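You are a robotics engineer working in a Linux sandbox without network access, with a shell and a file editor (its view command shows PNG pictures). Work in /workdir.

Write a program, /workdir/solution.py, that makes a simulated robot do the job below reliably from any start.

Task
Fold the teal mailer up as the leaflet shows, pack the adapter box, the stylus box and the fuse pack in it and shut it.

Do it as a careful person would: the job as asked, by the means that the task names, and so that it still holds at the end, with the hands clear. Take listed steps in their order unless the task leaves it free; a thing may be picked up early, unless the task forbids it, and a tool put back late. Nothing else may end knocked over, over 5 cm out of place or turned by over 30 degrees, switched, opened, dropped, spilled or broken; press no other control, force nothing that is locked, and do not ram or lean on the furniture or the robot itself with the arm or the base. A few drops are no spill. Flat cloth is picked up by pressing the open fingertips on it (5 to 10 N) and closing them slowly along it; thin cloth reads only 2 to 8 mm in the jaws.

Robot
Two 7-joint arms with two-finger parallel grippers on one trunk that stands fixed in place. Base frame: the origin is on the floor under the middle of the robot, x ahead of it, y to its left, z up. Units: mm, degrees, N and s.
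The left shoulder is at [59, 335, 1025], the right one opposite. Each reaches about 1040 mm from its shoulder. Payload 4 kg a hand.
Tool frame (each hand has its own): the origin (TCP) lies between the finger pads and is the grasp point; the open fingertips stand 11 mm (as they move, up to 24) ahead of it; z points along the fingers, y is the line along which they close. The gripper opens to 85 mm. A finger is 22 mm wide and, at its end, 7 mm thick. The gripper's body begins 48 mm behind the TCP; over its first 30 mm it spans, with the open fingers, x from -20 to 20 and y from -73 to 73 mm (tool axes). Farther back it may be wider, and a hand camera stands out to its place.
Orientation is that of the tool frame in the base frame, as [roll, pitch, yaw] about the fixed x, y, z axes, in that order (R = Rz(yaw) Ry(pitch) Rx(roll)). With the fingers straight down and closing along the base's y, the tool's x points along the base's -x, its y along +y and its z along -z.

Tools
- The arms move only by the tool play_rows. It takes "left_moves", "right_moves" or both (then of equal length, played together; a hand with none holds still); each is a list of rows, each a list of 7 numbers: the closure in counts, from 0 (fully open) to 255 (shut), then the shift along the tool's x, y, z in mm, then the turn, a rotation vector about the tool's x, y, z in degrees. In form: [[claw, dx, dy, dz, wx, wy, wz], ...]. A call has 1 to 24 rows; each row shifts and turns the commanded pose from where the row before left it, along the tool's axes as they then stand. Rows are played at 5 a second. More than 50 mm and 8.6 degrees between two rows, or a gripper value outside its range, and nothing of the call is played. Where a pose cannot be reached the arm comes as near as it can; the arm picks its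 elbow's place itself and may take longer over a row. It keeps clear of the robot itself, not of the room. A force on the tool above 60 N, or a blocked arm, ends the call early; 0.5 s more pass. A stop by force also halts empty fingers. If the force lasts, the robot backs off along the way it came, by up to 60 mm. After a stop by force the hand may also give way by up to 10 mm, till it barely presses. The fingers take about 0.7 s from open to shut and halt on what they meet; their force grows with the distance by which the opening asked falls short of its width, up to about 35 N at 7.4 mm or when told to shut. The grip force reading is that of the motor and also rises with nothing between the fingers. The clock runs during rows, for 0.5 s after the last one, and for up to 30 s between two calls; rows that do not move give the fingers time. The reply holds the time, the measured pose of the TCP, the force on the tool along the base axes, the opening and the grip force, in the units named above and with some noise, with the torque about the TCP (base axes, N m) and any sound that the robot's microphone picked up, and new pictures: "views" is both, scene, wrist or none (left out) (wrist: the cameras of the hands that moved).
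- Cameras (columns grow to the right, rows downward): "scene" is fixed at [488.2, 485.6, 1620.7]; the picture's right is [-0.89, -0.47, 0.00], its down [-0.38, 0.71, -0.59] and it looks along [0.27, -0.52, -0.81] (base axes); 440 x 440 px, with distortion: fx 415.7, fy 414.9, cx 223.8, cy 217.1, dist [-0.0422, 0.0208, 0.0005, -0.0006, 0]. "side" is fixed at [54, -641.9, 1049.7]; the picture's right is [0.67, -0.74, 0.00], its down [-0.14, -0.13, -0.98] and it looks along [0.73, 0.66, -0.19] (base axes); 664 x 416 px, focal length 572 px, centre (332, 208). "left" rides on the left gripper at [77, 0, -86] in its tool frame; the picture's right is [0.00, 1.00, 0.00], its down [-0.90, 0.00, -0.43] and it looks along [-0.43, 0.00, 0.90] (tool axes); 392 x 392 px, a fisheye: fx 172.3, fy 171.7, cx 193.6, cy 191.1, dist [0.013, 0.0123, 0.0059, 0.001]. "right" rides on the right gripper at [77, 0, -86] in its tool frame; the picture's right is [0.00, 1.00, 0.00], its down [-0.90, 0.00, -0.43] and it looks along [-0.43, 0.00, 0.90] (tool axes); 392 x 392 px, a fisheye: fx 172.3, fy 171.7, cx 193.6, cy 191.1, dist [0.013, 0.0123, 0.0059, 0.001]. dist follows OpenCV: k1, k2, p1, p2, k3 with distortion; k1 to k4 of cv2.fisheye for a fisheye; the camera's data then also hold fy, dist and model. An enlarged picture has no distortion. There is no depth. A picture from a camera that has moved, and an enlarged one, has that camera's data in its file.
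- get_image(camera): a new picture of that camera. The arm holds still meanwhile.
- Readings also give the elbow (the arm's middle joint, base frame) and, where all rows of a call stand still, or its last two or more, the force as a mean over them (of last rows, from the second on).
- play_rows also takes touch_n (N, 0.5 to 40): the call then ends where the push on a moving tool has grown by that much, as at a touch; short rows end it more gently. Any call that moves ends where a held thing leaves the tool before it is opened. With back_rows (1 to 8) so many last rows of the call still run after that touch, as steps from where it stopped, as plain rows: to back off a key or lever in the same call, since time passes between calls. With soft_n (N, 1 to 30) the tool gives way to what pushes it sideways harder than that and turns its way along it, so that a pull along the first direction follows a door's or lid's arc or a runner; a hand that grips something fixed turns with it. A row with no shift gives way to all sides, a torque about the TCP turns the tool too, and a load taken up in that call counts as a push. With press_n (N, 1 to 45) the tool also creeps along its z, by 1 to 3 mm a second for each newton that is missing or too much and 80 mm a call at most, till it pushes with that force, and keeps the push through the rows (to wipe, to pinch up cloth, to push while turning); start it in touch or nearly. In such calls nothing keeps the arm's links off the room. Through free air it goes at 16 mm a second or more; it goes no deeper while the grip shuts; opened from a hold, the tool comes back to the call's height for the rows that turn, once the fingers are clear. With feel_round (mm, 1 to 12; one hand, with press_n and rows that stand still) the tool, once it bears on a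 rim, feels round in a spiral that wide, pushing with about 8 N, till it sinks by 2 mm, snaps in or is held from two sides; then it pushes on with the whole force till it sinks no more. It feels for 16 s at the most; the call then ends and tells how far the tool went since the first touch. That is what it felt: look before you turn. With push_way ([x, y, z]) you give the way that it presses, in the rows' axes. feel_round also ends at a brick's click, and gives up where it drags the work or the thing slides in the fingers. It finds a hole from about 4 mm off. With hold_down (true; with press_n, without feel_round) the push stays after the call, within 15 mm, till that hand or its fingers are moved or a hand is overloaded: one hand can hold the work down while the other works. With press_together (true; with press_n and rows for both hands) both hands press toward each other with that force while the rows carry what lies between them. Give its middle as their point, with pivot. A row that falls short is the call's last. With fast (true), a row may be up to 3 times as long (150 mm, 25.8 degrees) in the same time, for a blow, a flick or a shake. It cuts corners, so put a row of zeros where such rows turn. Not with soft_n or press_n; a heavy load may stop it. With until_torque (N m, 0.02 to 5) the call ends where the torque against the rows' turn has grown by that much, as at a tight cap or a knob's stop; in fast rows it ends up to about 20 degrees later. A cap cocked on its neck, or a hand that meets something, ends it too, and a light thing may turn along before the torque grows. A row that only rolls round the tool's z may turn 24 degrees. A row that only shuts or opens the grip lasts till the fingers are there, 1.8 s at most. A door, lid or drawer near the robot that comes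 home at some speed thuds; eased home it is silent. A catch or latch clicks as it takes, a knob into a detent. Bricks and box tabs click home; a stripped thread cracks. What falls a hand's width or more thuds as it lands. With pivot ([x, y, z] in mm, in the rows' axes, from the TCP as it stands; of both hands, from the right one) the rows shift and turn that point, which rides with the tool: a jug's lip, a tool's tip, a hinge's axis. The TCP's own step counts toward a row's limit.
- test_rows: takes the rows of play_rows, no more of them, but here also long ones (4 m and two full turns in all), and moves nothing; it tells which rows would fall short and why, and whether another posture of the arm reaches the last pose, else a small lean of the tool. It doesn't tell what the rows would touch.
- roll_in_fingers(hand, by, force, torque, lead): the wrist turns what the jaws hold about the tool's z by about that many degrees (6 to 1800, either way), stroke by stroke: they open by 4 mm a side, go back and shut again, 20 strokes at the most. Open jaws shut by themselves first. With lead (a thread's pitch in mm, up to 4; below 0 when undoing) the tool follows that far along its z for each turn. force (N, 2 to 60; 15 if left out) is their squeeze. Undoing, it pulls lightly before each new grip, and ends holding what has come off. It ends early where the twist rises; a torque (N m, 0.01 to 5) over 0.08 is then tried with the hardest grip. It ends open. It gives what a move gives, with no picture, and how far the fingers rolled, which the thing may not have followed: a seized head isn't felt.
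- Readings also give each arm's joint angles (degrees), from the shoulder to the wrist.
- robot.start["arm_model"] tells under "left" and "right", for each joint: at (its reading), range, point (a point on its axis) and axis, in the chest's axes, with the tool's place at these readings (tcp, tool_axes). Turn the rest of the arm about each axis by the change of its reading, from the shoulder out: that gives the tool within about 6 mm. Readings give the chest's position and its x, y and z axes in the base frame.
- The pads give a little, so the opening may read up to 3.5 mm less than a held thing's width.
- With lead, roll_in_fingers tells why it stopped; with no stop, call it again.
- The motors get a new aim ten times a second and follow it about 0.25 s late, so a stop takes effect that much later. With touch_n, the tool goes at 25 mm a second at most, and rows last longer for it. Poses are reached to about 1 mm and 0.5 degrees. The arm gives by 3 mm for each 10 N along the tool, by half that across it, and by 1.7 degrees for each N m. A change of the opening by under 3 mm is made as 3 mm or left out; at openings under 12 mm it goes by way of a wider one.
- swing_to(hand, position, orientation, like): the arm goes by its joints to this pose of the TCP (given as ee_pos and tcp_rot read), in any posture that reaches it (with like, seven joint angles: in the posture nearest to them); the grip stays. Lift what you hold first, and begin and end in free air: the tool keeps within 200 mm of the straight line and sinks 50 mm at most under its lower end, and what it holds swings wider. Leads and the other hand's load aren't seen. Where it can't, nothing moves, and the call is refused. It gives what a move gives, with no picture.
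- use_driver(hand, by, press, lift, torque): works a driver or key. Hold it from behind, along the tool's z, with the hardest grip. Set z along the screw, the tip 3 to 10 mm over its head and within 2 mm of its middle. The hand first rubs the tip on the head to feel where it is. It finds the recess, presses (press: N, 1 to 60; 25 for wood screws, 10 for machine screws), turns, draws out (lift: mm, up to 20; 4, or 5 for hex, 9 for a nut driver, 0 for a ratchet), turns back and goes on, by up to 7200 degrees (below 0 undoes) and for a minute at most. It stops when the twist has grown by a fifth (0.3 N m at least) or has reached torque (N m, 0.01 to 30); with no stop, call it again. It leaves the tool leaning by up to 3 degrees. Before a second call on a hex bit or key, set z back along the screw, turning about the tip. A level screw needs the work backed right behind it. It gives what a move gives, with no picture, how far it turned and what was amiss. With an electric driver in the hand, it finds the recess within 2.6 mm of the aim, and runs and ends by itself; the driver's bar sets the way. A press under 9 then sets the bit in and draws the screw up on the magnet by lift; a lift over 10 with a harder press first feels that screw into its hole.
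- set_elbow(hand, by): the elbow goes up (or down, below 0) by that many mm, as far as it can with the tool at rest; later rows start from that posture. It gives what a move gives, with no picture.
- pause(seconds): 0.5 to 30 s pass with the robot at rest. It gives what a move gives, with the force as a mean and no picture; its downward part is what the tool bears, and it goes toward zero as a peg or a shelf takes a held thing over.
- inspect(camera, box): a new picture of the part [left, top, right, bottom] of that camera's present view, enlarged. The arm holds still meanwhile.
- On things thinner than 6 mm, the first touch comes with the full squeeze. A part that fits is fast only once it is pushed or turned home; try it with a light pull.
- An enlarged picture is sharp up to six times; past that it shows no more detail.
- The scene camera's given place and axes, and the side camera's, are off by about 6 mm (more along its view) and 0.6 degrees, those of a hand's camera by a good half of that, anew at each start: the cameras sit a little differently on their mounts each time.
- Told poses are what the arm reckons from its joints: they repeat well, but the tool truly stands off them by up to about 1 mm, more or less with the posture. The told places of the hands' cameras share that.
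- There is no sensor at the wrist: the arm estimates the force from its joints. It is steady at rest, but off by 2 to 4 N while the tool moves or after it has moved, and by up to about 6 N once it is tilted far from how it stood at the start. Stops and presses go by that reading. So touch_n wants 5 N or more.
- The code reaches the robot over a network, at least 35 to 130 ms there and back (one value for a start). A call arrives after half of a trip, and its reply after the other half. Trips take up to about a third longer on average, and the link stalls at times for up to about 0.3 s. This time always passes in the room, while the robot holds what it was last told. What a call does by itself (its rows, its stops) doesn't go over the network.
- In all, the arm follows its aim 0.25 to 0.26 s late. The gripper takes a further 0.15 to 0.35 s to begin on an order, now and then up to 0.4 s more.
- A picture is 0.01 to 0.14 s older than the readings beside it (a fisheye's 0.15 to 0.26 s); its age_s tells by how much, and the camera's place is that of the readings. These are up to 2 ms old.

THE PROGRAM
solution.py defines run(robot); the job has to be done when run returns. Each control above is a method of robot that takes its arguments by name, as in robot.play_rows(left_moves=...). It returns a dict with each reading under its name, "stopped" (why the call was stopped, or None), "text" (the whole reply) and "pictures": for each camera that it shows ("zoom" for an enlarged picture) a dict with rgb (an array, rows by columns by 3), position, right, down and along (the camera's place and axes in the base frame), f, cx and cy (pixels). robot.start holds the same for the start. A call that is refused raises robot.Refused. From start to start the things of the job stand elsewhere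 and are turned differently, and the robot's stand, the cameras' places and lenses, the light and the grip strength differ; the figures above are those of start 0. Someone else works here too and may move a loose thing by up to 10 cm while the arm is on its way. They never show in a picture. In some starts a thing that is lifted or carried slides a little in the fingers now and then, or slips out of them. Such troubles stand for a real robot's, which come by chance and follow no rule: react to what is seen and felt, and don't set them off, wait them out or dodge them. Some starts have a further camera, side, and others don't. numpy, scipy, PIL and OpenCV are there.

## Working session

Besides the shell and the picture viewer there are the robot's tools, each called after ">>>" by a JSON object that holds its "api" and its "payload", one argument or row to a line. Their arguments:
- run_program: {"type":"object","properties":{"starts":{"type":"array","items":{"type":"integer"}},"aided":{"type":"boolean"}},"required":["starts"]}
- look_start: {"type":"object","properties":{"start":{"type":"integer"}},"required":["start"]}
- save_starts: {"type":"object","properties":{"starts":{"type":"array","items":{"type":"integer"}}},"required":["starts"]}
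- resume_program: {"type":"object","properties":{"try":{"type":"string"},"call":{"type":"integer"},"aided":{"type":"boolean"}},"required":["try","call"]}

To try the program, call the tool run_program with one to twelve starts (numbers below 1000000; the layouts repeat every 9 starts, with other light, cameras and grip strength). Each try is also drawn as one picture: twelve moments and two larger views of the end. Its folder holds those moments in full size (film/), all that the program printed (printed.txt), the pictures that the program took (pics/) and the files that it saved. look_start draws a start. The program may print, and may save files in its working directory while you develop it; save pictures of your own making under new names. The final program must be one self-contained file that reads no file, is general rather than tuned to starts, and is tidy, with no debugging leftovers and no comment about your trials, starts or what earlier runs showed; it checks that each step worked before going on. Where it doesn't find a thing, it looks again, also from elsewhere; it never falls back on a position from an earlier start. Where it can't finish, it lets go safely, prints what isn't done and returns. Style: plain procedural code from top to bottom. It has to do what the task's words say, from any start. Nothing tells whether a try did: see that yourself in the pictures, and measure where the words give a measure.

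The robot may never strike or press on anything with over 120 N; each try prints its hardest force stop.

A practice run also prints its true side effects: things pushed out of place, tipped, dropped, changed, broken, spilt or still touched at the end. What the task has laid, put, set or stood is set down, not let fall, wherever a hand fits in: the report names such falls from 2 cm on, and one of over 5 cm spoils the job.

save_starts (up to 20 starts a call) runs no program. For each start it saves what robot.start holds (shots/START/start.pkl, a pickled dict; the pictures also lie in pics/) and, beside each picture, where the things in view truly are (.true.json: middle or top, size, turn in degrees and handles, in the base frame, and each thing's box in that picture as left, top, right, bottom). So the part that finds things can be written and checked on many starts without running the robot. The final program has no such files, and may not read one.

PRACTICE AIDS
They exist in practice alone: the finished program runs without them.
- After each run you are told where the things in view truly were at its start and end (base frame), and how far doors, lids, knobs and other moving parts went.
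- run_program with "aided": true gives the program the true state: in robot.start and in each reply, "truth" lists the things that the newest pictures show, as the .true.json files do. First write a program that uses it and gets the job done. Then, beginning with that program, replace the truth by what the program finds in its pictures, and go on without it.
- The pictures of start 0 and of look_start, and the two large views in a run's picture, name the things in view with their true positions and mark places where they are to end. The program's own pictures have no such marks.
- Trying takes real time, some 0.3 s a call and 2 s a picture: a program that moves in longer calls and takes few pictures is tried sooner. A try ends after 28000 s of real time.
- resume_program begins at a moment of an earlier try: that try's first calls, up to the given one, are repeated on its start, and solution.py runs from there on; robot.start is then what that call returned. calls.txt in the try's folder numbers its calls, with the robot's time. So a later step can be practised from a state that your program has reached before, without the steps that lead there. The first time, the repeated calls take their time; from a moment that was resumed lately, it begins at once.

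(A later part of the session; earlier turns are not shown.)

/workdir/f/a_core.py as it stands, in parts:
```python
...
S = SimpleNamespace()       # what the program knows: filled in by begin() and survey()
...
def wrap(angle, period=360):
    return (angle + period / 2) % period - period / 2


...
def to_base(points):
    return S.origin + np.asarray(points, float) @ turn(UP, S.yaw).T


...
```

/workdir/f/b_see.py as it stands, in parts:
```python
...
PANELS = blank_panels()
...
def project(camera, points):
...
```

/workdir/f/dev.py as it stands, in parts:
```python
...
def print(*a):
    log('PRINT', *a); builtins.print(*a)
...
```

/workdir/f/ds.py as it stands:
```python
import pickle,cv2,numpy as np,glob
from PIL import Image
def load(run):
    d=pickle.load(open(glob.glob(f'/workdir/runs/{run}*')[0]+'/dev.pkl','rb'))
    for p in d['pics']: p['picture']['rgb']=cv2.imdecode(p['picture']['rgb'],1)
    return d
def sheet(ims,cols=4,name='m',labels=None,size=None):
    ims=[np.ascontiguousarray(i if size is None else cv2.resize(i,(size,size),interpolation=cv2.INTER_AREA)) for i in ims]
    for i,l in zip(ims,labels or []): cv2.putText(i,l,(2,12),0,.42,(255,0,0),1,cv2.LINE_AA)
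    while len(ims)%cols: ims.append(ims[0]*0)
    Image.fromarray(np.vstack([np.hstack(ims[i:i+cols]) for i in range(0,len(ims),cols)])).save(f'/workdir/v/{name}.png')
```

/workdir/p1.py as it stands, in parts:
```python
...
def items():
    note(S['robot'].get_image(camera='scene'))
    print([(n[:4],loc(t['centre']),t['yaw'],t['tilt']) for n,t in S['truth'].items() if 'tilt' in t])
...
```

View /workdir/v/m.png

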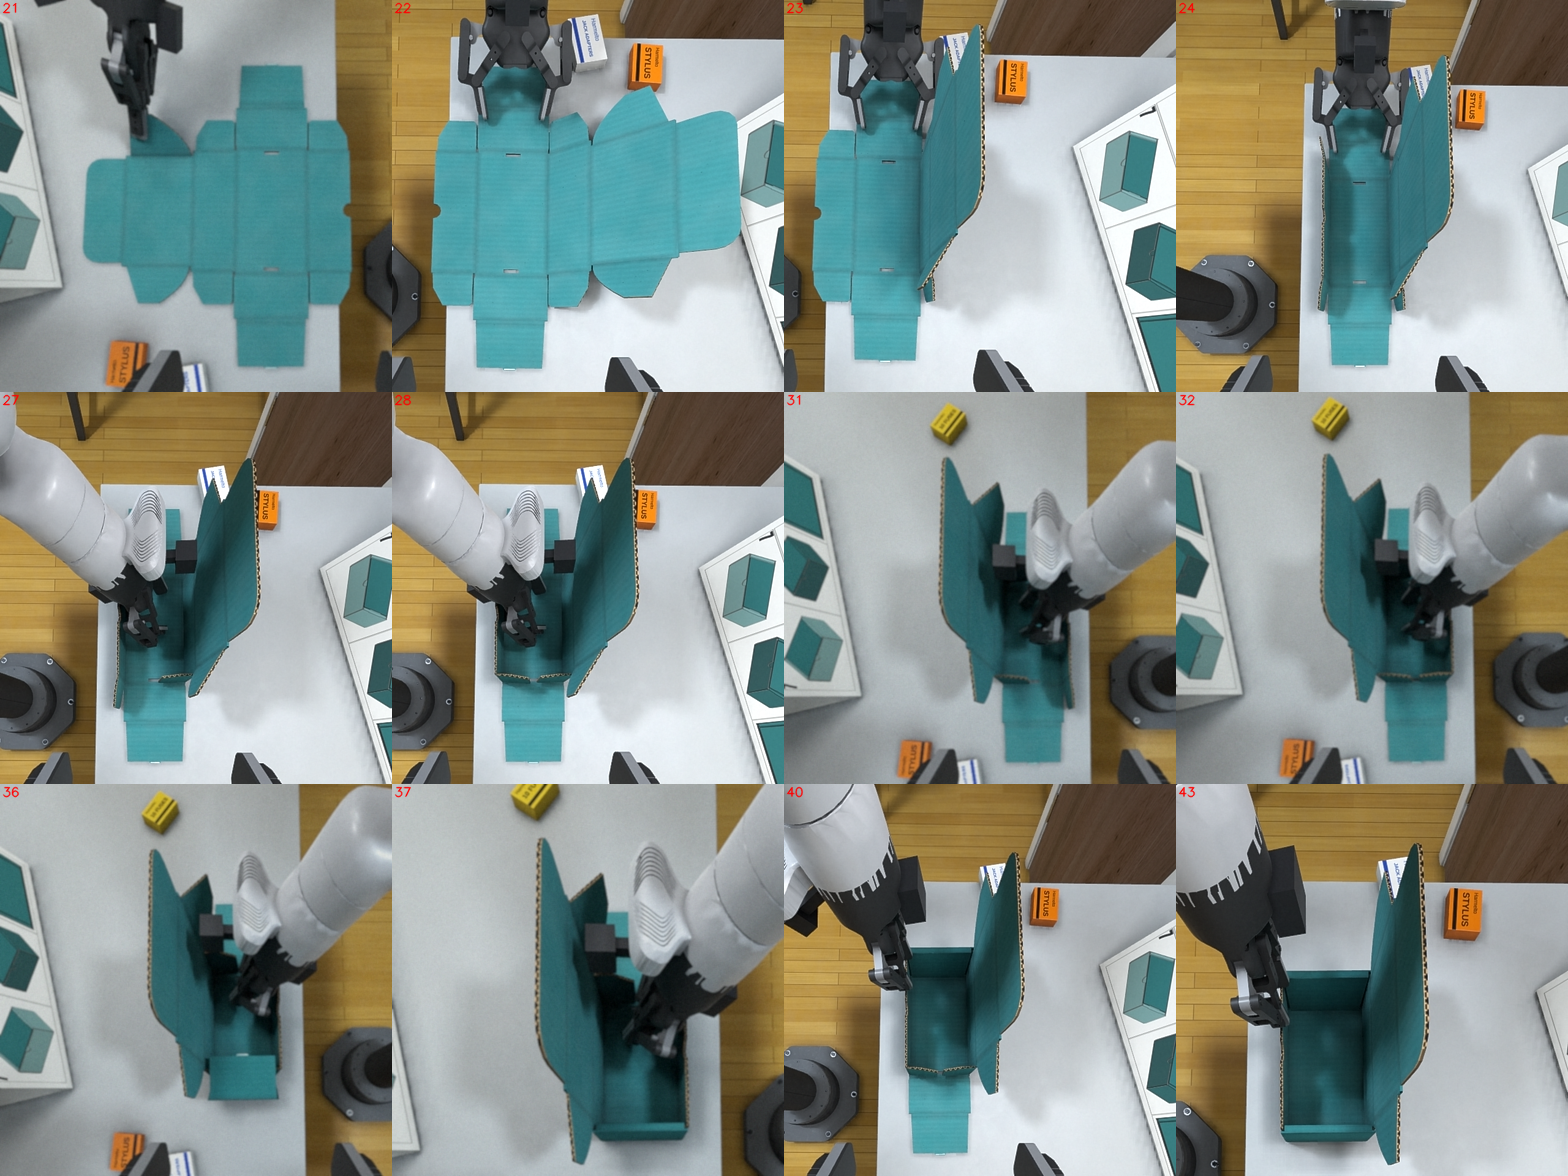

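View /workdir/v/m2.png

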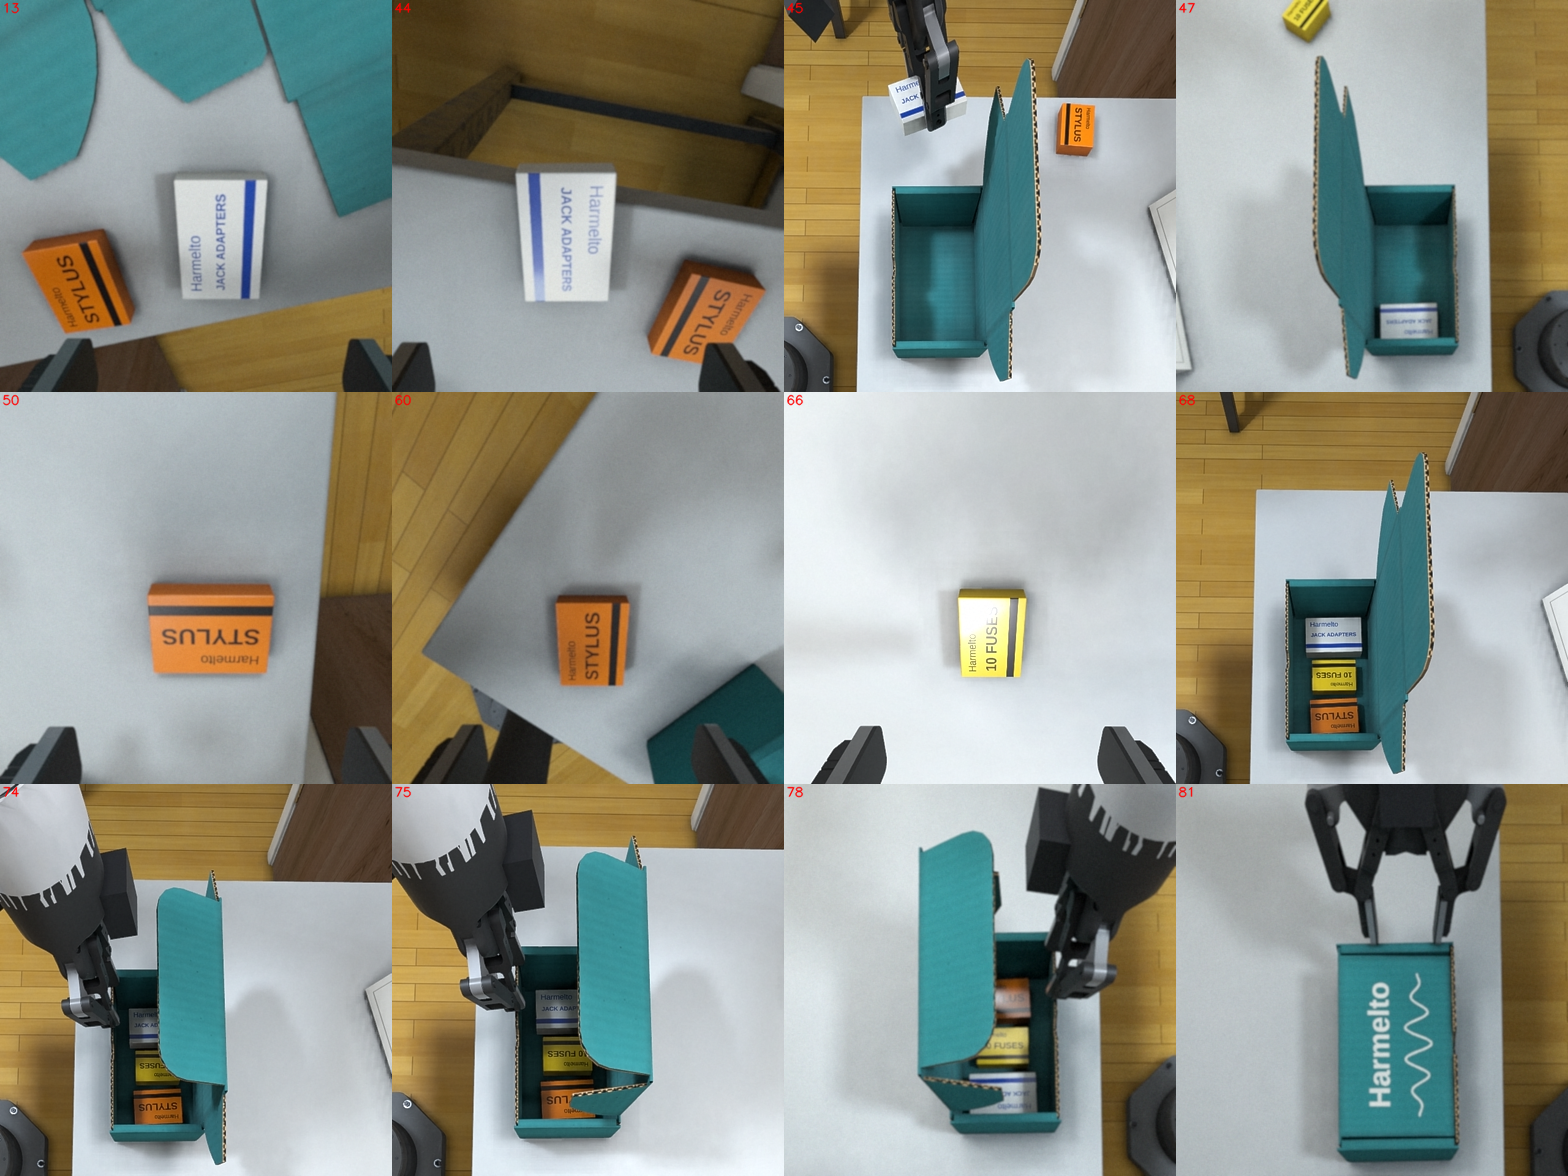

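```bash
cd /workdir; for r in 4 0; do echo "##### $r"; awk '/=== lock/{on=1} /=== (flatten|pack adapter)/{on=0} on' runs/063_start$r/log.txt | grep "roll_side\|look at\|===" | grep -v "swing\|:771\|:783" | sed 's/play_ roll_side//; s/(.* hand): the held.*commanded p\?//; s/err.*|//' | cut -c1-120; done
```

```text
##### 4
=== lock the left side wall (call 183)
#186 481s :772 l 0,120,113 F 0,-2,4 w58 | liw=48 lwt=14 low=72
#187 484s :773 l 5,86,83 F 2,-1,4 w46 | liw=79 low=88
#188 486s :774 l 10,84,54 F 0,2,3 w34 | liw=132 lwt=12
#189 488s :775 l 9,86,52 F -4,-3,-2 w22 | liw=134 lwt=26
#190 489s :776 l 11,87,59 F -3,0,3 w18 STOP row 5  | lwt=31
#191 490s :776 l 11,88,59 F -1,-2,2 w16 | liw=130 lwt=36
#192 493s :777 l 15,90,37 F -4,-4,12 w12 | liw=121 lwt=56
#193 494s :779 l 15,90,36 F -7,-2,23 w13 | liw=110 lwt=68
#194 495s :779 l 15,90,35 F -9,-1,30 w12 | 
#195 497s :779 l 15,91,36 F -4,0,4 w11 STOP row 2  | liw=114 lwt=65
#196 498s :779 l 16,90,35 F -14,4,40 w12 | liw=110 lwt=69
#197 499s :779 l 16,90,35 F -17,5,47 w12 | 
   look at [585.   57.  739.5] 1.0  rfe=85 liw=75 lfe=89 lwt=38 low=83 fw=86 rbe=88 lbe=88 bw=85 rlw=28
#205 521s :772 l 7,116,80 F 2,0,3 w85 | 
#206 524s :773 l 5,87,82 F 0,0,3 w45 | low=88
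#207 527s :774 l 10,84,53 F -3,-1,5 w34 | liw=99 lwt=48
#208 529s :775 l 11,88,54 F -2,-3,4 w19 | liw=115 lwt=50
#209 531s :776 l 11,90,58 F 2,-2,1 w12 | liw=122 lwt=53
#210 533s :777 l 14,91,35 F -4,-5,10 w12 | liw=106 lwt=74
#211 534s :779 l 14,91,33 F -8,-2,21 w11 <heard=click> | liw=90 lwt=91 bw=88
#212 535s :779 l 14,91,33 F -9,-2,27 w11 | liw=86 lwt=95
#213 536s :779 l 14,91,33 F -11,-1,32 w11 | 
#214 537s :779 l 14,90,32 F -13,0,38 w11 | 
   look at [586.   58.  739.5] 1.0  rfe=85 liw=86 lfe=89 lwt=94 low=90 fw=88 rbe=88 lbe=89 bw=88 rlw=28
=== lock the right side wall (call 247)
#250 628s :772 r 2,-120,113 F 1,0,0 w58 | rfe=88 rwt=16 row=70 riw=48
#251 630s :773 r 5,-86,83 F 2,0,2 w44 | row=89 riw=78
#252 632s :774 r 10,-84,53 F 0,0,0 w33 | rwt=14 riw=131
#253 634s :775 r 10,-86,52 F 0,3,-3 w22 | rwt=25 riw=134
#254 636s :776 r 10,-89,56 F 0,3,-5 w16 | rwt=38 riw=130
#255 638s :777 r 17,-90,37 F 0,2,5 w13 | rwt=54 riw=123
#256 640s :779 r 17,-91,36 F -3,2,18 w13 | 
#257 641s :779 r 17,-91,36 F -6,1,24 w13 | rwt=58 riw=119
#258 642s :779 r 17,-91,35 F -8,0,29 w13 | rwt=63 riw=115
#259 642s :779 r 17,-91,35 F -10,-1,36 w14 | rwt=70 riw=108
   look at [586.   53.  739.5] 1.0  rfe=86 rwt=35 liw=86 row=84 lfe=89 riw=74 lwt=93 low=90 fw=90 rbe=89 lbe=89 bw=89 rl
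#267 665s :772 r 6,-115,79 F 2,0,-1 w85 | 
#268 667s :773 r 4,-87,82 F 2,-1,1 w46 | rfe=89 row=86
#269 670s :774 r 9,-85,53 F 0,0,-1 w32 | rwt=46 riw=103
#270 673s :775 r 11,-88,54 F 2,1,-1 w19 | row=90 riw=118
#271 675s :776 r 11,-89,59 F 2,3,-2 w12 | rwt=50 riw=124
#272 677s :777 r 14,-91,36 F 0,3,7 w12 | rwt=65 riw=115
#273 678s :779 r 14,-90,33 F -4,2,16 w11 <heard=click> | rwt=89 riw=91
#274 679s :779 r 14,-90,32 F -5,1,22 w11 | rwt=93 riw=87
#275 680s :779 r 14,-90,32 F -7,0,27 w11 | 
#276 681s :779 r 14,-89,32 F -10,-1,34 w11 | 
   look at [586.   53.  739.5] 1.0  rfe=89 rwt=93 liw=86 row=90 lfe=89 riw=86 lwt=93 low=90 fw=90 rbe=89 lbe=89 bw=89 rl
##### 0
=== lock the left side wall (call 165)
#168 455s :772 l 1,121,113 F 0,1,2 w58 | lwt=17 low=68 liw=50
#169 457s :773 l 5,87,83 F -1,0,2 w45 | low=87 liw=77
#170 459s :774 l 10,84,54 F -1,1,2 w33 | lwt=14 liw=130
#171 461s :775 l 11,87,54 F -2,-1,-2 w19 | lwt=33
#172 462s :776 l 12,87,57 F -3,-2,-1 w19 STOP row 1  | 
#173 464s :776 l 11,88,58 F -3,-5,-2 w15 | lwt=40
#174 466s :777 l 15,90,40 F -2,-1,-3 w12 STOP row 7  | lwt=56 liw=121
#175 467s :777 l 16,90,37 F -3,-3,7 w11 | lwt=59
#176 469s :779 l 16,91,35 F -6,-2,17 w11 | lwt=79 liw=101
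#177 470s :779 l 16,91,34 F -9,-1,22 w11 <heard=click> | lwt=89 liw=91 bw=88
#178 470s :779 l 16,91,33 F -10,0,27 w11 | lwt=92 liw=88
#179 472s :779 l 16,91,33 F -12,0,34 w11 | lwt=95 liw=86
   look at [611.  49. 739.] 1.0  lfe=89 rfe=89 lwt=93 low=90 liw=86 fw=88 rbe=86 lbe=89 bw=88 rlw=28
=== lock the right side wall (call 212)
#215 558s :772 r 1,-120,112 F -1,-4,3 w58 | riw=50 rwt=17 row=67
#216 561s :773 r 5,-87,83 F -4,-2,5 w40 | riw=81 rwt=14 row=90 rbe=90
#217 563s :774 r 10,-83,54 F -3,-2,6 w32 | riw=131
#218 565s :775 r 10,-85,53 F -4,2,1 w21 | riw=134 rwt=26
#219 566s :776 r 10,-89,57 F -1,2,-1 w15 STOP row 4  | riw=130 rwt=38
#220 568s :776 r 11,-90,58 F -2,2,-3 w14 | riw=127 rwt=44
#221 570s :777 r 17,-90,37 F -3,-2,9 w12 | riw=123 rwt=54
#222 571s :779 r 17,-91,36 F -7,-2,22 w12 | riw=120 rwt=58
#223 572s :779 r 17,-91,35 F -7,-2,26 w12 | riw=113 rwt=65
#224 573s :779 r 17,-91,34 F -10,-3,32 w12 | riw=109 rwt=69
#225 574s :779 r 17,-90,34 F -11,-4,37 w12 | 
   look at [611.  44. 739.] 1.0  riw=75 rwt=37 lfe=90 rfe=89 row=82 lwt=93 low=90 liw=87 fw=91 rbe=89 lbe=89 bw=89 rlw=-
#233 596s :772 r 7,-115,80 F -2,-4,3 w85 | 
#234 598s :773 r 4,-87,83 F -2,-5,3 w46 | row=85 rbe=89
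#235 600s :774 r 10,-84,53 F 0,-2,2 w32 | riw=102 rwt=46 row=87
#236 602s :775 r 11,-87,54 F 0,0,2 w19 | riw=117 rwt=50 row=90
#237 604s :776 r 11,-88,58 F -1,2,0 w12 | riw=123
#238 606s :777 r 15,-90,36 F -3,2,12 w12 | riw=115 rwt=65
#239 607s :779 r 15,-90,33 F -6,1,20 w11 <heard=click> | riw=93 rwt=88
#240 608s :779 r 15,-90,32 F -7,0,25 w11 | riw=88 rwt=92
#241 609s :779 r 15,-89,32 F -9,-1,30 w11 | riw=86 rwt=94
#242 610s :779 r 15,-89,32 F -12,-2,37 w11 | 
   look at [611.  44. 739.] 1.0  riw=86 rwt=93 lfe=90 rfe=90 row=90 lwt=92 low=90 liw=87 fw=90 rbe=89 lbe=89 bw=89 rlw=-
```

```bash
cd /workdir; cd f; cat > env.py <<'E'
import sys; sys.path.insert(0,'/workdir/f')
from ds import *
exec(''.join(open('/workdir/f/'+n).read() for n in ('a_core.py','b_see.py','c_steps.py')))
np.set_printoptions(precision=1,suppress=True,linewidth=200)
def tpose(p):
    m=p['truth']['teal mailer']; return np.array([*m['centre'][:2],740.]),wrap(m['yaw']+90,180)
def tang(p): return {**{n:0. for n in PANELS},**{n:t['now'] for n,t in p['truth'].items() if 'now' in t}}
E
python3 - <<'E'
exec(open('env.py').read())
for run in ('063_start4','063_start6','063_start0'):
    d=load(run); print(run,[(i,p['picture']['side'],round(cv2.Laplacian(p['picture']['rgb'][...,1],cv2.CV_32F).std(),1)) for i,p in enumerate(d['pics'][:20]) if p['picture']['f']>200])
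d=load('063_start4'); p=d['pics'][17]; S.origin,S.yaw=tpose(p)
k=3.2; u,v=np.meshgrid(np.arange(-125,285,1/k),np.arange(-240,20,1/k))
X=to_base(np.c_[u.ravel(),v.ravel(),np.full(u.size,3)]); q=project(p['picture'],X).astype(np.float32)
im=cv2.remap(p['picture']['rgb'],q[:,0].reshape(u.shape),q[:,1].reshape(u.shape),cv2.INTER_CUBIC)
for n,P in PANELS.items(): cv2.polylines(im,[((np.array(P[3])+[125,240])*k).round().astype(np.int32)],True,(255,0,0),1)
Image.fromarray(im).save('/workdir/v/m.png')
E
```

```text
063_start4 [(1, 1, np.float32(8.1)), (10, -1, np.float32(22.3)), (11, 1, np.float32(7.9)), (13, 1, np.float32(7.5)), (15, -1, np.float32(21.6)), (16, 1, np.float32(7.6)), (17, -1, np.float32(21.1)), (18, 1, np.float32(7.1)), (19, -1, np.float32(19.0))]
063_start6 [(3, -1, np.float32(23.0)), (7, -1, np.float32(21.4)), (10, -1, np.float32(20.1)), (11, 1, np.float32(25.2)), (12, -1, np.float32(19.1)), (13, 1, np.float32(25.0)), (14, -1, np.float32(18.6)), (15, 1, np.float32(25.2)), (17, 1, np.float32(29.8)), (19, -1, np.float32(18.0))]
063_start0 [(1, 1, np.float32(14.7)), (10, -1, np.float32(8.1)), (11, 1, np.float32(15.0)), (12, -1, np.float32(8.4)), (13, 1, np.float32(14.2)), (14, -1, np.float32(8.9)), (15, -1, np.float32(8.1)), (16, 1, np.float32(13.7)), (17, -1, np.float32(10.2)), (18, -1, np.float32(10.5)), (19, -1, np.float32(9.4))]
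```

View /workdir/v/m.png

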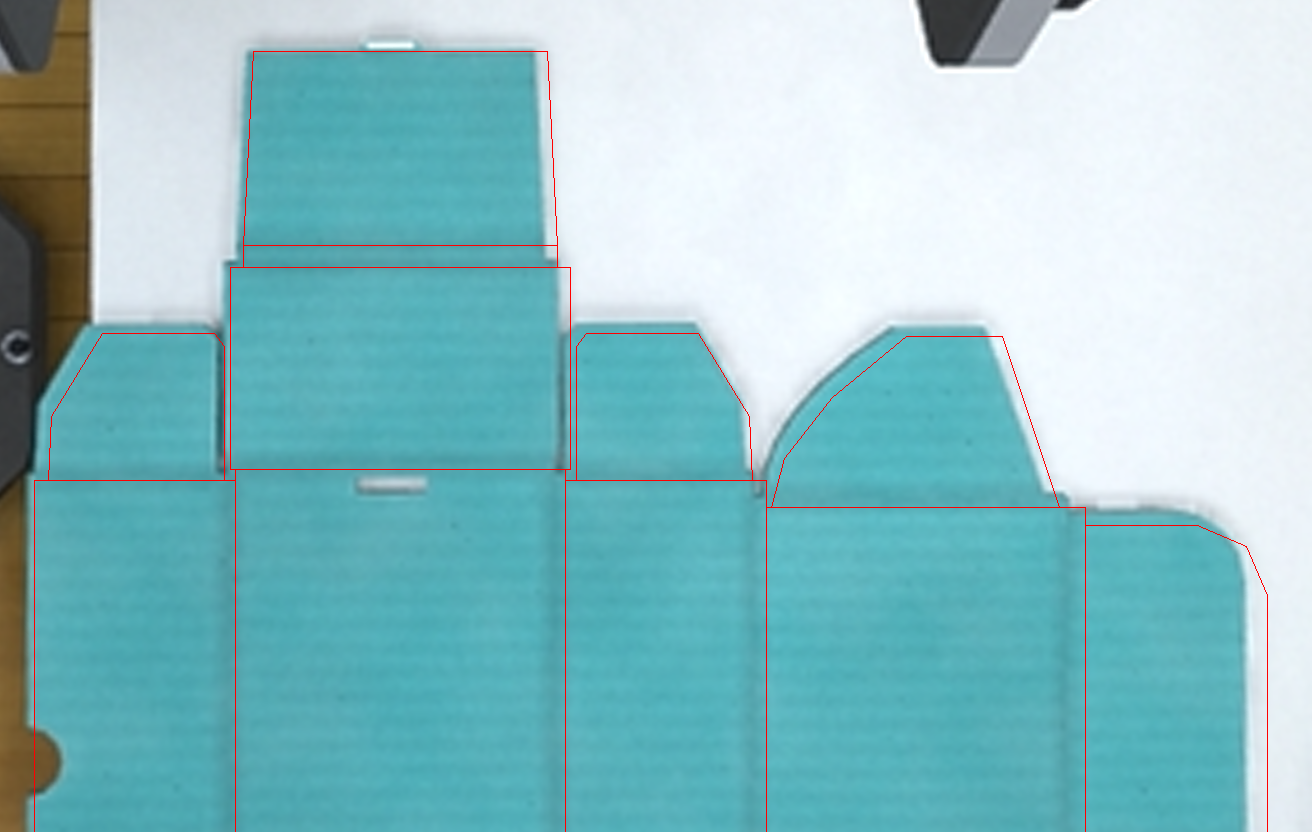

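```bash
cd /workdir/f; ls -la; cat a_core.py
```

```text
total 88
drwxr-xr-x 2 agent agent  4096 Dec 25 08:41 .
drwxr-xr-x 8 agent agent  4096 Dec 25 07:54 ..
-rw-r--r-- 1 agent agent 12778 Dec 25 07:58 a_core.py
-rw-r--r-- 1 agent agent  4373 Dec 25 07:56 b_see.py
-rwxr-xr-x 1 agent agent   908 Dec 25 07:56 build.py
-rw-r--r-- 1 agent agent 30312 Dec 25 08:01 c_steps.py
-rw-r--r-- 1 agent agent  6452 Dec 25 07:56 dev.py
-rw-r--r-- 1 agent agent  3917 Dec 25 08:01 dry.py
-rw-r--r-- 1 agent agent   681 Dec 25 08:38 ds.py
-rw-r--r-- 1 agent agent   429 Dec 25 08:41 env.py
"""Fold the teal mailer, pack the adapter box, the stylus box and the fuse pack in it and shut it.

Lengths are in mm and angles in degrees.  A side is +1 (left) or -1 (right).  The mailer's frame has its origin on the
table under the middle of the bottom, with u from the front wall to the back wall, v to the left and z up.
A pose is (TCP position, tool axes, opening) in the base frame.

One hand holds the mailer down while the other folds.  Card springs back, so every fold is taken well past square and
kept there for a moment.  After each step a model of the hinged card is fitted to the hand cameras' pictures, and a
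step that has not worked is done again.
"""
import re
from types import SimpleNamespace

import cv2
import numpy as np
from scipy.optimize import least_squares
from scipy.spatial.transform import Rotation

U, V, UP = np.eye(3)
SIDES = (1, -1)
HAND = {1: 'left', -1: 'right'}
FREE = 285                  # height of the TCP over the table at which a hand is clear of the raised lid
ARM_LENGTH = 735            # shoulder to wrist, stretched
HAND_LENGTH = 309           # wrist to TCP
TRIES = 4
ITEMS = {'adapter box': (72, 46), 'stylus box': (60, 44), 'fuse pack': (56, 40)}     # length and width
ITEM_HEIGHT = 16

S = SimpleNamespace()       # what the program knows: filled in by begin() and survey()


class Blocked(Exception):
    """A move was stopped, or cannot be made."""


class Unfinished(Exception):
    """A step did not work, however often it was tried."""


# ---------------------------------------------------------------- geometry

def unit(vector):
    return np.asarray(vector, float) / np.linalg.norm(vector)


def cos_sin(angle):
    return np.cos(np.radians(angle)), np.sin(np.radians(angle))


def turn(axis, angle):
    """Rotation matrix about a unit axis."""
    c, sn = cos_sin(angle)
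    cross = np.array([[0, -axis[2], axis[1]], [axis[2], 0, -axis[0]], [-axis[1], axis[0], 0]])
    return np.eye(3) + sn * cross + (1 - c) * cross @ cross


def wrap(angle, period=360):
    return (angle + period / 2) % period - period / 2


def ramp(value, low, high):
    """0 up to low, 1 from high on."""
    return np.clip((value - low) / (high - low), 0, 1)


def to_base(points):
    return S.origin + np.asarray(points, float) @ turn(UP, S.yaw).T


def to_mailer(points):
    return (np.asarray(points, float) - S.origin) @ turn(UP, S.yaw)


def tip_ahead(gap):
    """How far the fingertips stand ahead of the TCP at this opening."""
    return 11 + (np.sqrt(57.15 ** 2 - (gap / 2 - 4.9) ** 2) - 43) * 0.957


def aim(azimuth, lean):
    """Tool z and x for fingers that lean from straight down toward an azimuth, with the camera on the upper side."""
    level = np.array([*cos_sin(azimuth), 0])
    c, sn = cos_sin(lean)
    return level * sn - UP * c, level * c + UP * sn


def tool_pose(tip, z, x, gap, finger=None, corner=None, opening=None):
    """Pose from the place of the fingertips, all given in the mailer's frame.

    `tip` lies midway between the tips, or on the pad of the finger toward `finger`, and on the pads' corner toward
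    `corner` if that is given.  `opening` is what the gripper is asked for where that differs from the gap it will have.
    """
    z = unit(z)
    x = unit(x - z * (x @ z))
    y = np.cross(z, x)
    point = np.asarray(tip, float) - z * tip_ahead(gap)
    if finger is not None:
        point = point - y * np.sign(y @ finger) * gap / 2
    if corner is not None:
        point = point - x * np.sign(x @ corner) * 11
    return to_base(point), turn(UP, S.yaw) @ np.column_stack([x, y, z]), gap if opening is None else opening


def shifted(pose, up=0, back=0, left=0, opening=None):
    """The pose raised, drawn back along the fingers and moved along v."""
    position, axes, asked = pose
    position = position + up * UP - back * axes[:, 2] + left * turn(UP, S.yaw) @ V
    return position, axes, asked if opening is None else opening


def turn_between(first, second):
    """Rotation vector from one pose to another, in the first one's axes."""
    return Rotation.from_matrix(first[1].T @ second[1]).as_rotvec()


def steps_between(first, second, mm, deg):
    angle = np.degrees(np.linalg.norm(turn_between(first, second)))
    return max(1, int(np.ceil(max(np.linalg.norm(second[0] - first[0]) / mm, angle / deg) - 1e-6)))


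def between(first, second, share):
    axes = first[1] @ Rotation.from_rotvec(turn_between(first, second) * share).as_matrix()
    return first[0] + (second[0] - first[0]) * share, axes, second[2]


# ---------------------------------------------------------------- the arms

def begin(robot):
    vars(S).clear()
    S.robot, S.reading, S.heard = robot, dict(robot.start), []
    S.aim = {s: measured(s, S.reading[HAND[s] + '_grip_width']) for s in SIDES}
    S.watching, S.hold, S.carried, S.packed = set(), None, None, []


def call(control, **arguments):
    reply = getattr(S.robot, control)(**arguments)
    S.reading.update(reply)
    if 'heard' in reply:
        S.heard.append(reply['heard'])
    return reply


def measured(s, opening=None):
    axes = Rotation.from_euler('xyz', S.reading[HAND[s] + '_tcp_rot'], degrees=True).as_matrix()
    return np.array(S.reading[HAND[s] + '_ee_pos'], float), axes, S.aim[s][2] if opening is None else opening


def force(s):
    return np.array(S.reading[HAND[s] + '_ft_force'], float)


def gap_of(s):
    return S.reading[HAND[s] + '_grip_width']


def kinematics(s, joints):
    """TCP position, tool axes, and a point on each joint's axis with its direction."""
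    model = S.robot.start['arm_model'][HAND[s]]
    rotation, shift = np.eye(3), np.array(S.robot.start['chest position'], float)
    points, axes = [], []
    for point, axis, zero, angle in zip(np.array(model['point']), np.array(model['axis']), model['at'], joints):
        points.append(rotation @ point + shift)
        axes.append(rotation @ axis)
        step = turn(unit(axis), angle - zero)
        shift = shift + rotation @ (point - step @ point)
        rotation = rotation @ step
    return rotation @ model['tcp'] + shift, rotation @ np.array(model['tool_axes']).T, np.array(points), np.array(axes)


def follow(s, joints, pose, rounds, elbow=None):
    """Least joint motion toward a pose, with the third joint at `elbow` if given.  Also gives the error left."""
    joints = np.array(joints, float)
    for _ in range(rounds):
        position, tool, points, axes = kinematics(s, joints)
        error = np.r_[(pose[0] - position) / 300, Rotation.from_matrix(pose[1] @ tool.T).as_rotvec()]
        jacobian = np.vstack([np.cross(axes, position - points).T / 300, axes.T])
        if elbow is not None:
            jacobian = np.vstack([jacobian, 0.3 * np.eye(7)[2]])
            error = np.r_[error, 0.3 * np.radians(elbow - joints[2])]
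        step = jacobian.T @ np.linalg.solve(jacobian @ jacobian.T + 1e-4 * np.eye(len(error)), error)
        joints += np.degrees(step * min(1, 0.5 / (np.abs(step).max() + 1e-9)))
    return joints, np.linalg.norm(error[:6])


def shoulder_to_wrist(s, pose):
    shoulder = np.add(S.robot.start['chest position'], S.robot.start['arm_model'][HAND[s]]['point'][1])
    return pose[0] - HAND_LENGTH * pose[1][:, 2] - shoulder


def postures(s, way):
    """Postures at the first pose of a way as (room left to the joints along it, joint angles), the best first."""
    if max(np.linalg.norm(shoulder_to_wrist(s, pose)) for pose in way) > ARM_LENGTH - 8:
        return []
    low, high = np.array(S.robot.start['arm_model'][HAND[s]]['range']).T
    wrist = shoulder_to_wrist(s, way[0])
    heading = -s * np.degrees(np.arctan2(wrist[1], wrist[0]))
    path = []
    for first, second in zip(way, way[1:]):
        count = steps_between(first, second, 60, 12)
        path += [between(first, second, (k + 1) / count) for k in range(count)]
    found = []
    for elbow in (-35, -65, -10, 20):
        solved, error = follow(s, [heading - 15, 45, elbow, 85, 0, 50, 0], way[0], 25, elbow)
        for start in (wrap(solved), wrap(solved + [0, 0, 0, 0, 180, -2 * solved[5], 180])) if error < 0.01 else ():
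            joints, room = start, min((start - low).min(), (high - start).min())
            for pose in path:
                if room > -10:
                    joints = follow(s, joints, pose, 2)[0]
                    room = min(room, (joints - low).min(), (high - joints).min())
            found.append((min(room, 25) - 0.05 * abs(elbow + 35) - 2 * (start[5] < 0), room, start))
    return [(room, joints) for _, room, joints in sorted(found, key=lambda entry: -entry[0])]


def split(goals, mm, deg):
    """Cut a list of {side: pose} into steps of at most mm and deg, from where the hands are aimed now."""
    legs, at = [], S.aim
    for goal in goals:
        count = max(steps_between(at[s], goal[s], mm, deg) for s in goal)
        legs += [{s: between(at[s], goal[s], (k + 1) / count) for s in goal} for k in range(count)]
        at = goal
    return legs


def row(first, second):
    claw = np.clip(255 - 3 * second[2], 0, 255)
    return np.r_[claw, (second[0] - first[0]) @ first[1], np.degrees(turn_between(first, second))].tolist()


def play(goals, mm=45, deg=8, **options):
    """Move through a list of {side: pose}.  With touch_n, tells whether the move ended at a touch."""
    legs = split(goals, mm, deg)
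    sides = list(legs[0])
    S.watching -= set(sides)
    while legs:
        batch = [S.aim] + legs[:24]
        moves = {HAND[s] + '_moves': [row(a[s], b[s]) for a, b in zip(batch, batch[1:])] for s in sides}
        reply = call('play_rows', **moves, **options)
        trouble = reply['stopped'] or next((key for key in reply if 'out of reach' in key), None)
        if not trouble:
            S.aim.update(batch[-1])
            legs = legs[24:]
            continue
        number = re.search(r'row (\d+)', trouble)
        done = int(number[1]) - 1 if number else len(batch) - 2
        S.aim.update({s: measured(s, legs[done][s][2]) for s in sides})
        if 'held thing left' in trouble and not S.carried:      # also told when fingers come off the card
            legs = split(legs[done:], 48, 8.4)
        elif 'touch_n' in options and reply['stopped'] and 'held thing left' not in trouble:
            return True
        else:
            raise Blocked(trouble)
    return False


def move(s, way, **options):
    return play([{s: pose} for pose in way], **options)


def dwell(seconds):
    call('pause', seconds=seconds)


def swing(s, way):
    """Swing to the first pose of a way, in the posture that suits the rest of it best."""
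    S.watching.discard(s)
    position, axes, _ = way[0]
    orientation = Rotation.from_matrix(axes).as_euler('xyz', degrees=True)
    for room, joints in postures(s, way):
        if room < -3:
            continue
        try:
            reply = call('swing_to', hand=HAND[s], position=position.tolist(), orientation=orientation.tolist(),
                         like=joints.tolist())
        except S.robot.Refused:
            continue
        if reply['stopped']:
            S.aim[s] = measured(s)
            raise Blocked(reply['stopped'])
        S.aim[s] = position, axes, S.aim[s][2]
        return
    raise Blocked(f'the {HAND[s]} arm finds no way to {position.round()}')


def overhead(s, pose):
    """A pose in free air over the given one, drawn toward the shoulder where the arm's reach asks for it."""
    position = np.r_[pose[0][:2], max(pose[0][2], S.origin[2] + FREE)]
    while np.linalg.norm(shoulder_to_wrist(s, (position, pose[1]))) > ARM_LENGTH - 45 and position[0] > 400:
        position[0] -= 10
    return position, pose[1], pose[2]


def round_trip(s, way):
    return [overhead(s, way[0]), *way, overhead(s, way[-1])]


def rise(s):
    if S.aim[s][0][2] < S.origin[2] + FREE - 5:
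        top = overhead(s, S.aim[s])
        move(s, [shifted(S.aim[s], up=min(60, top[0][2] - S.aim[s][0][2])), top])


def enter(s, way):
    """Bring a hand over the start of a way, ready to follow it."""
    rise(s)
    swing(s, round_trip(s, way))


def watch_pose(s):
    z, x = aim(-90 * s - S.yaw, 30)
    return overhead(s, tool_pose(to_mailer(S.origin + [-10, 185 * s, FREE - 5]), z, x, 85))


def watch(s):
    """Bring a hand to the place beside and over the mailer from which its camera looks on."""
    if s not in S.watching:
        rise(s)
        swing(s, [watch_pose(s)])
        if S.aim[s][2] < 85:
            move(s, [watch_pose(s)])
        S.watching.add(s)


def back_off(s):
    """Get a stopped hand free: loosen its grip and draw it back along its fingers."""
    pose = measured(s, min(85, gap_of(s) + 14) if gap_of(s) > 1.5 else 0)
    if pose[0][2] < S.origin[2] + FREE - 20:
        move(s, [shifted(pose, back=3)] * 4 + [shifted(pose, back=80)])
```

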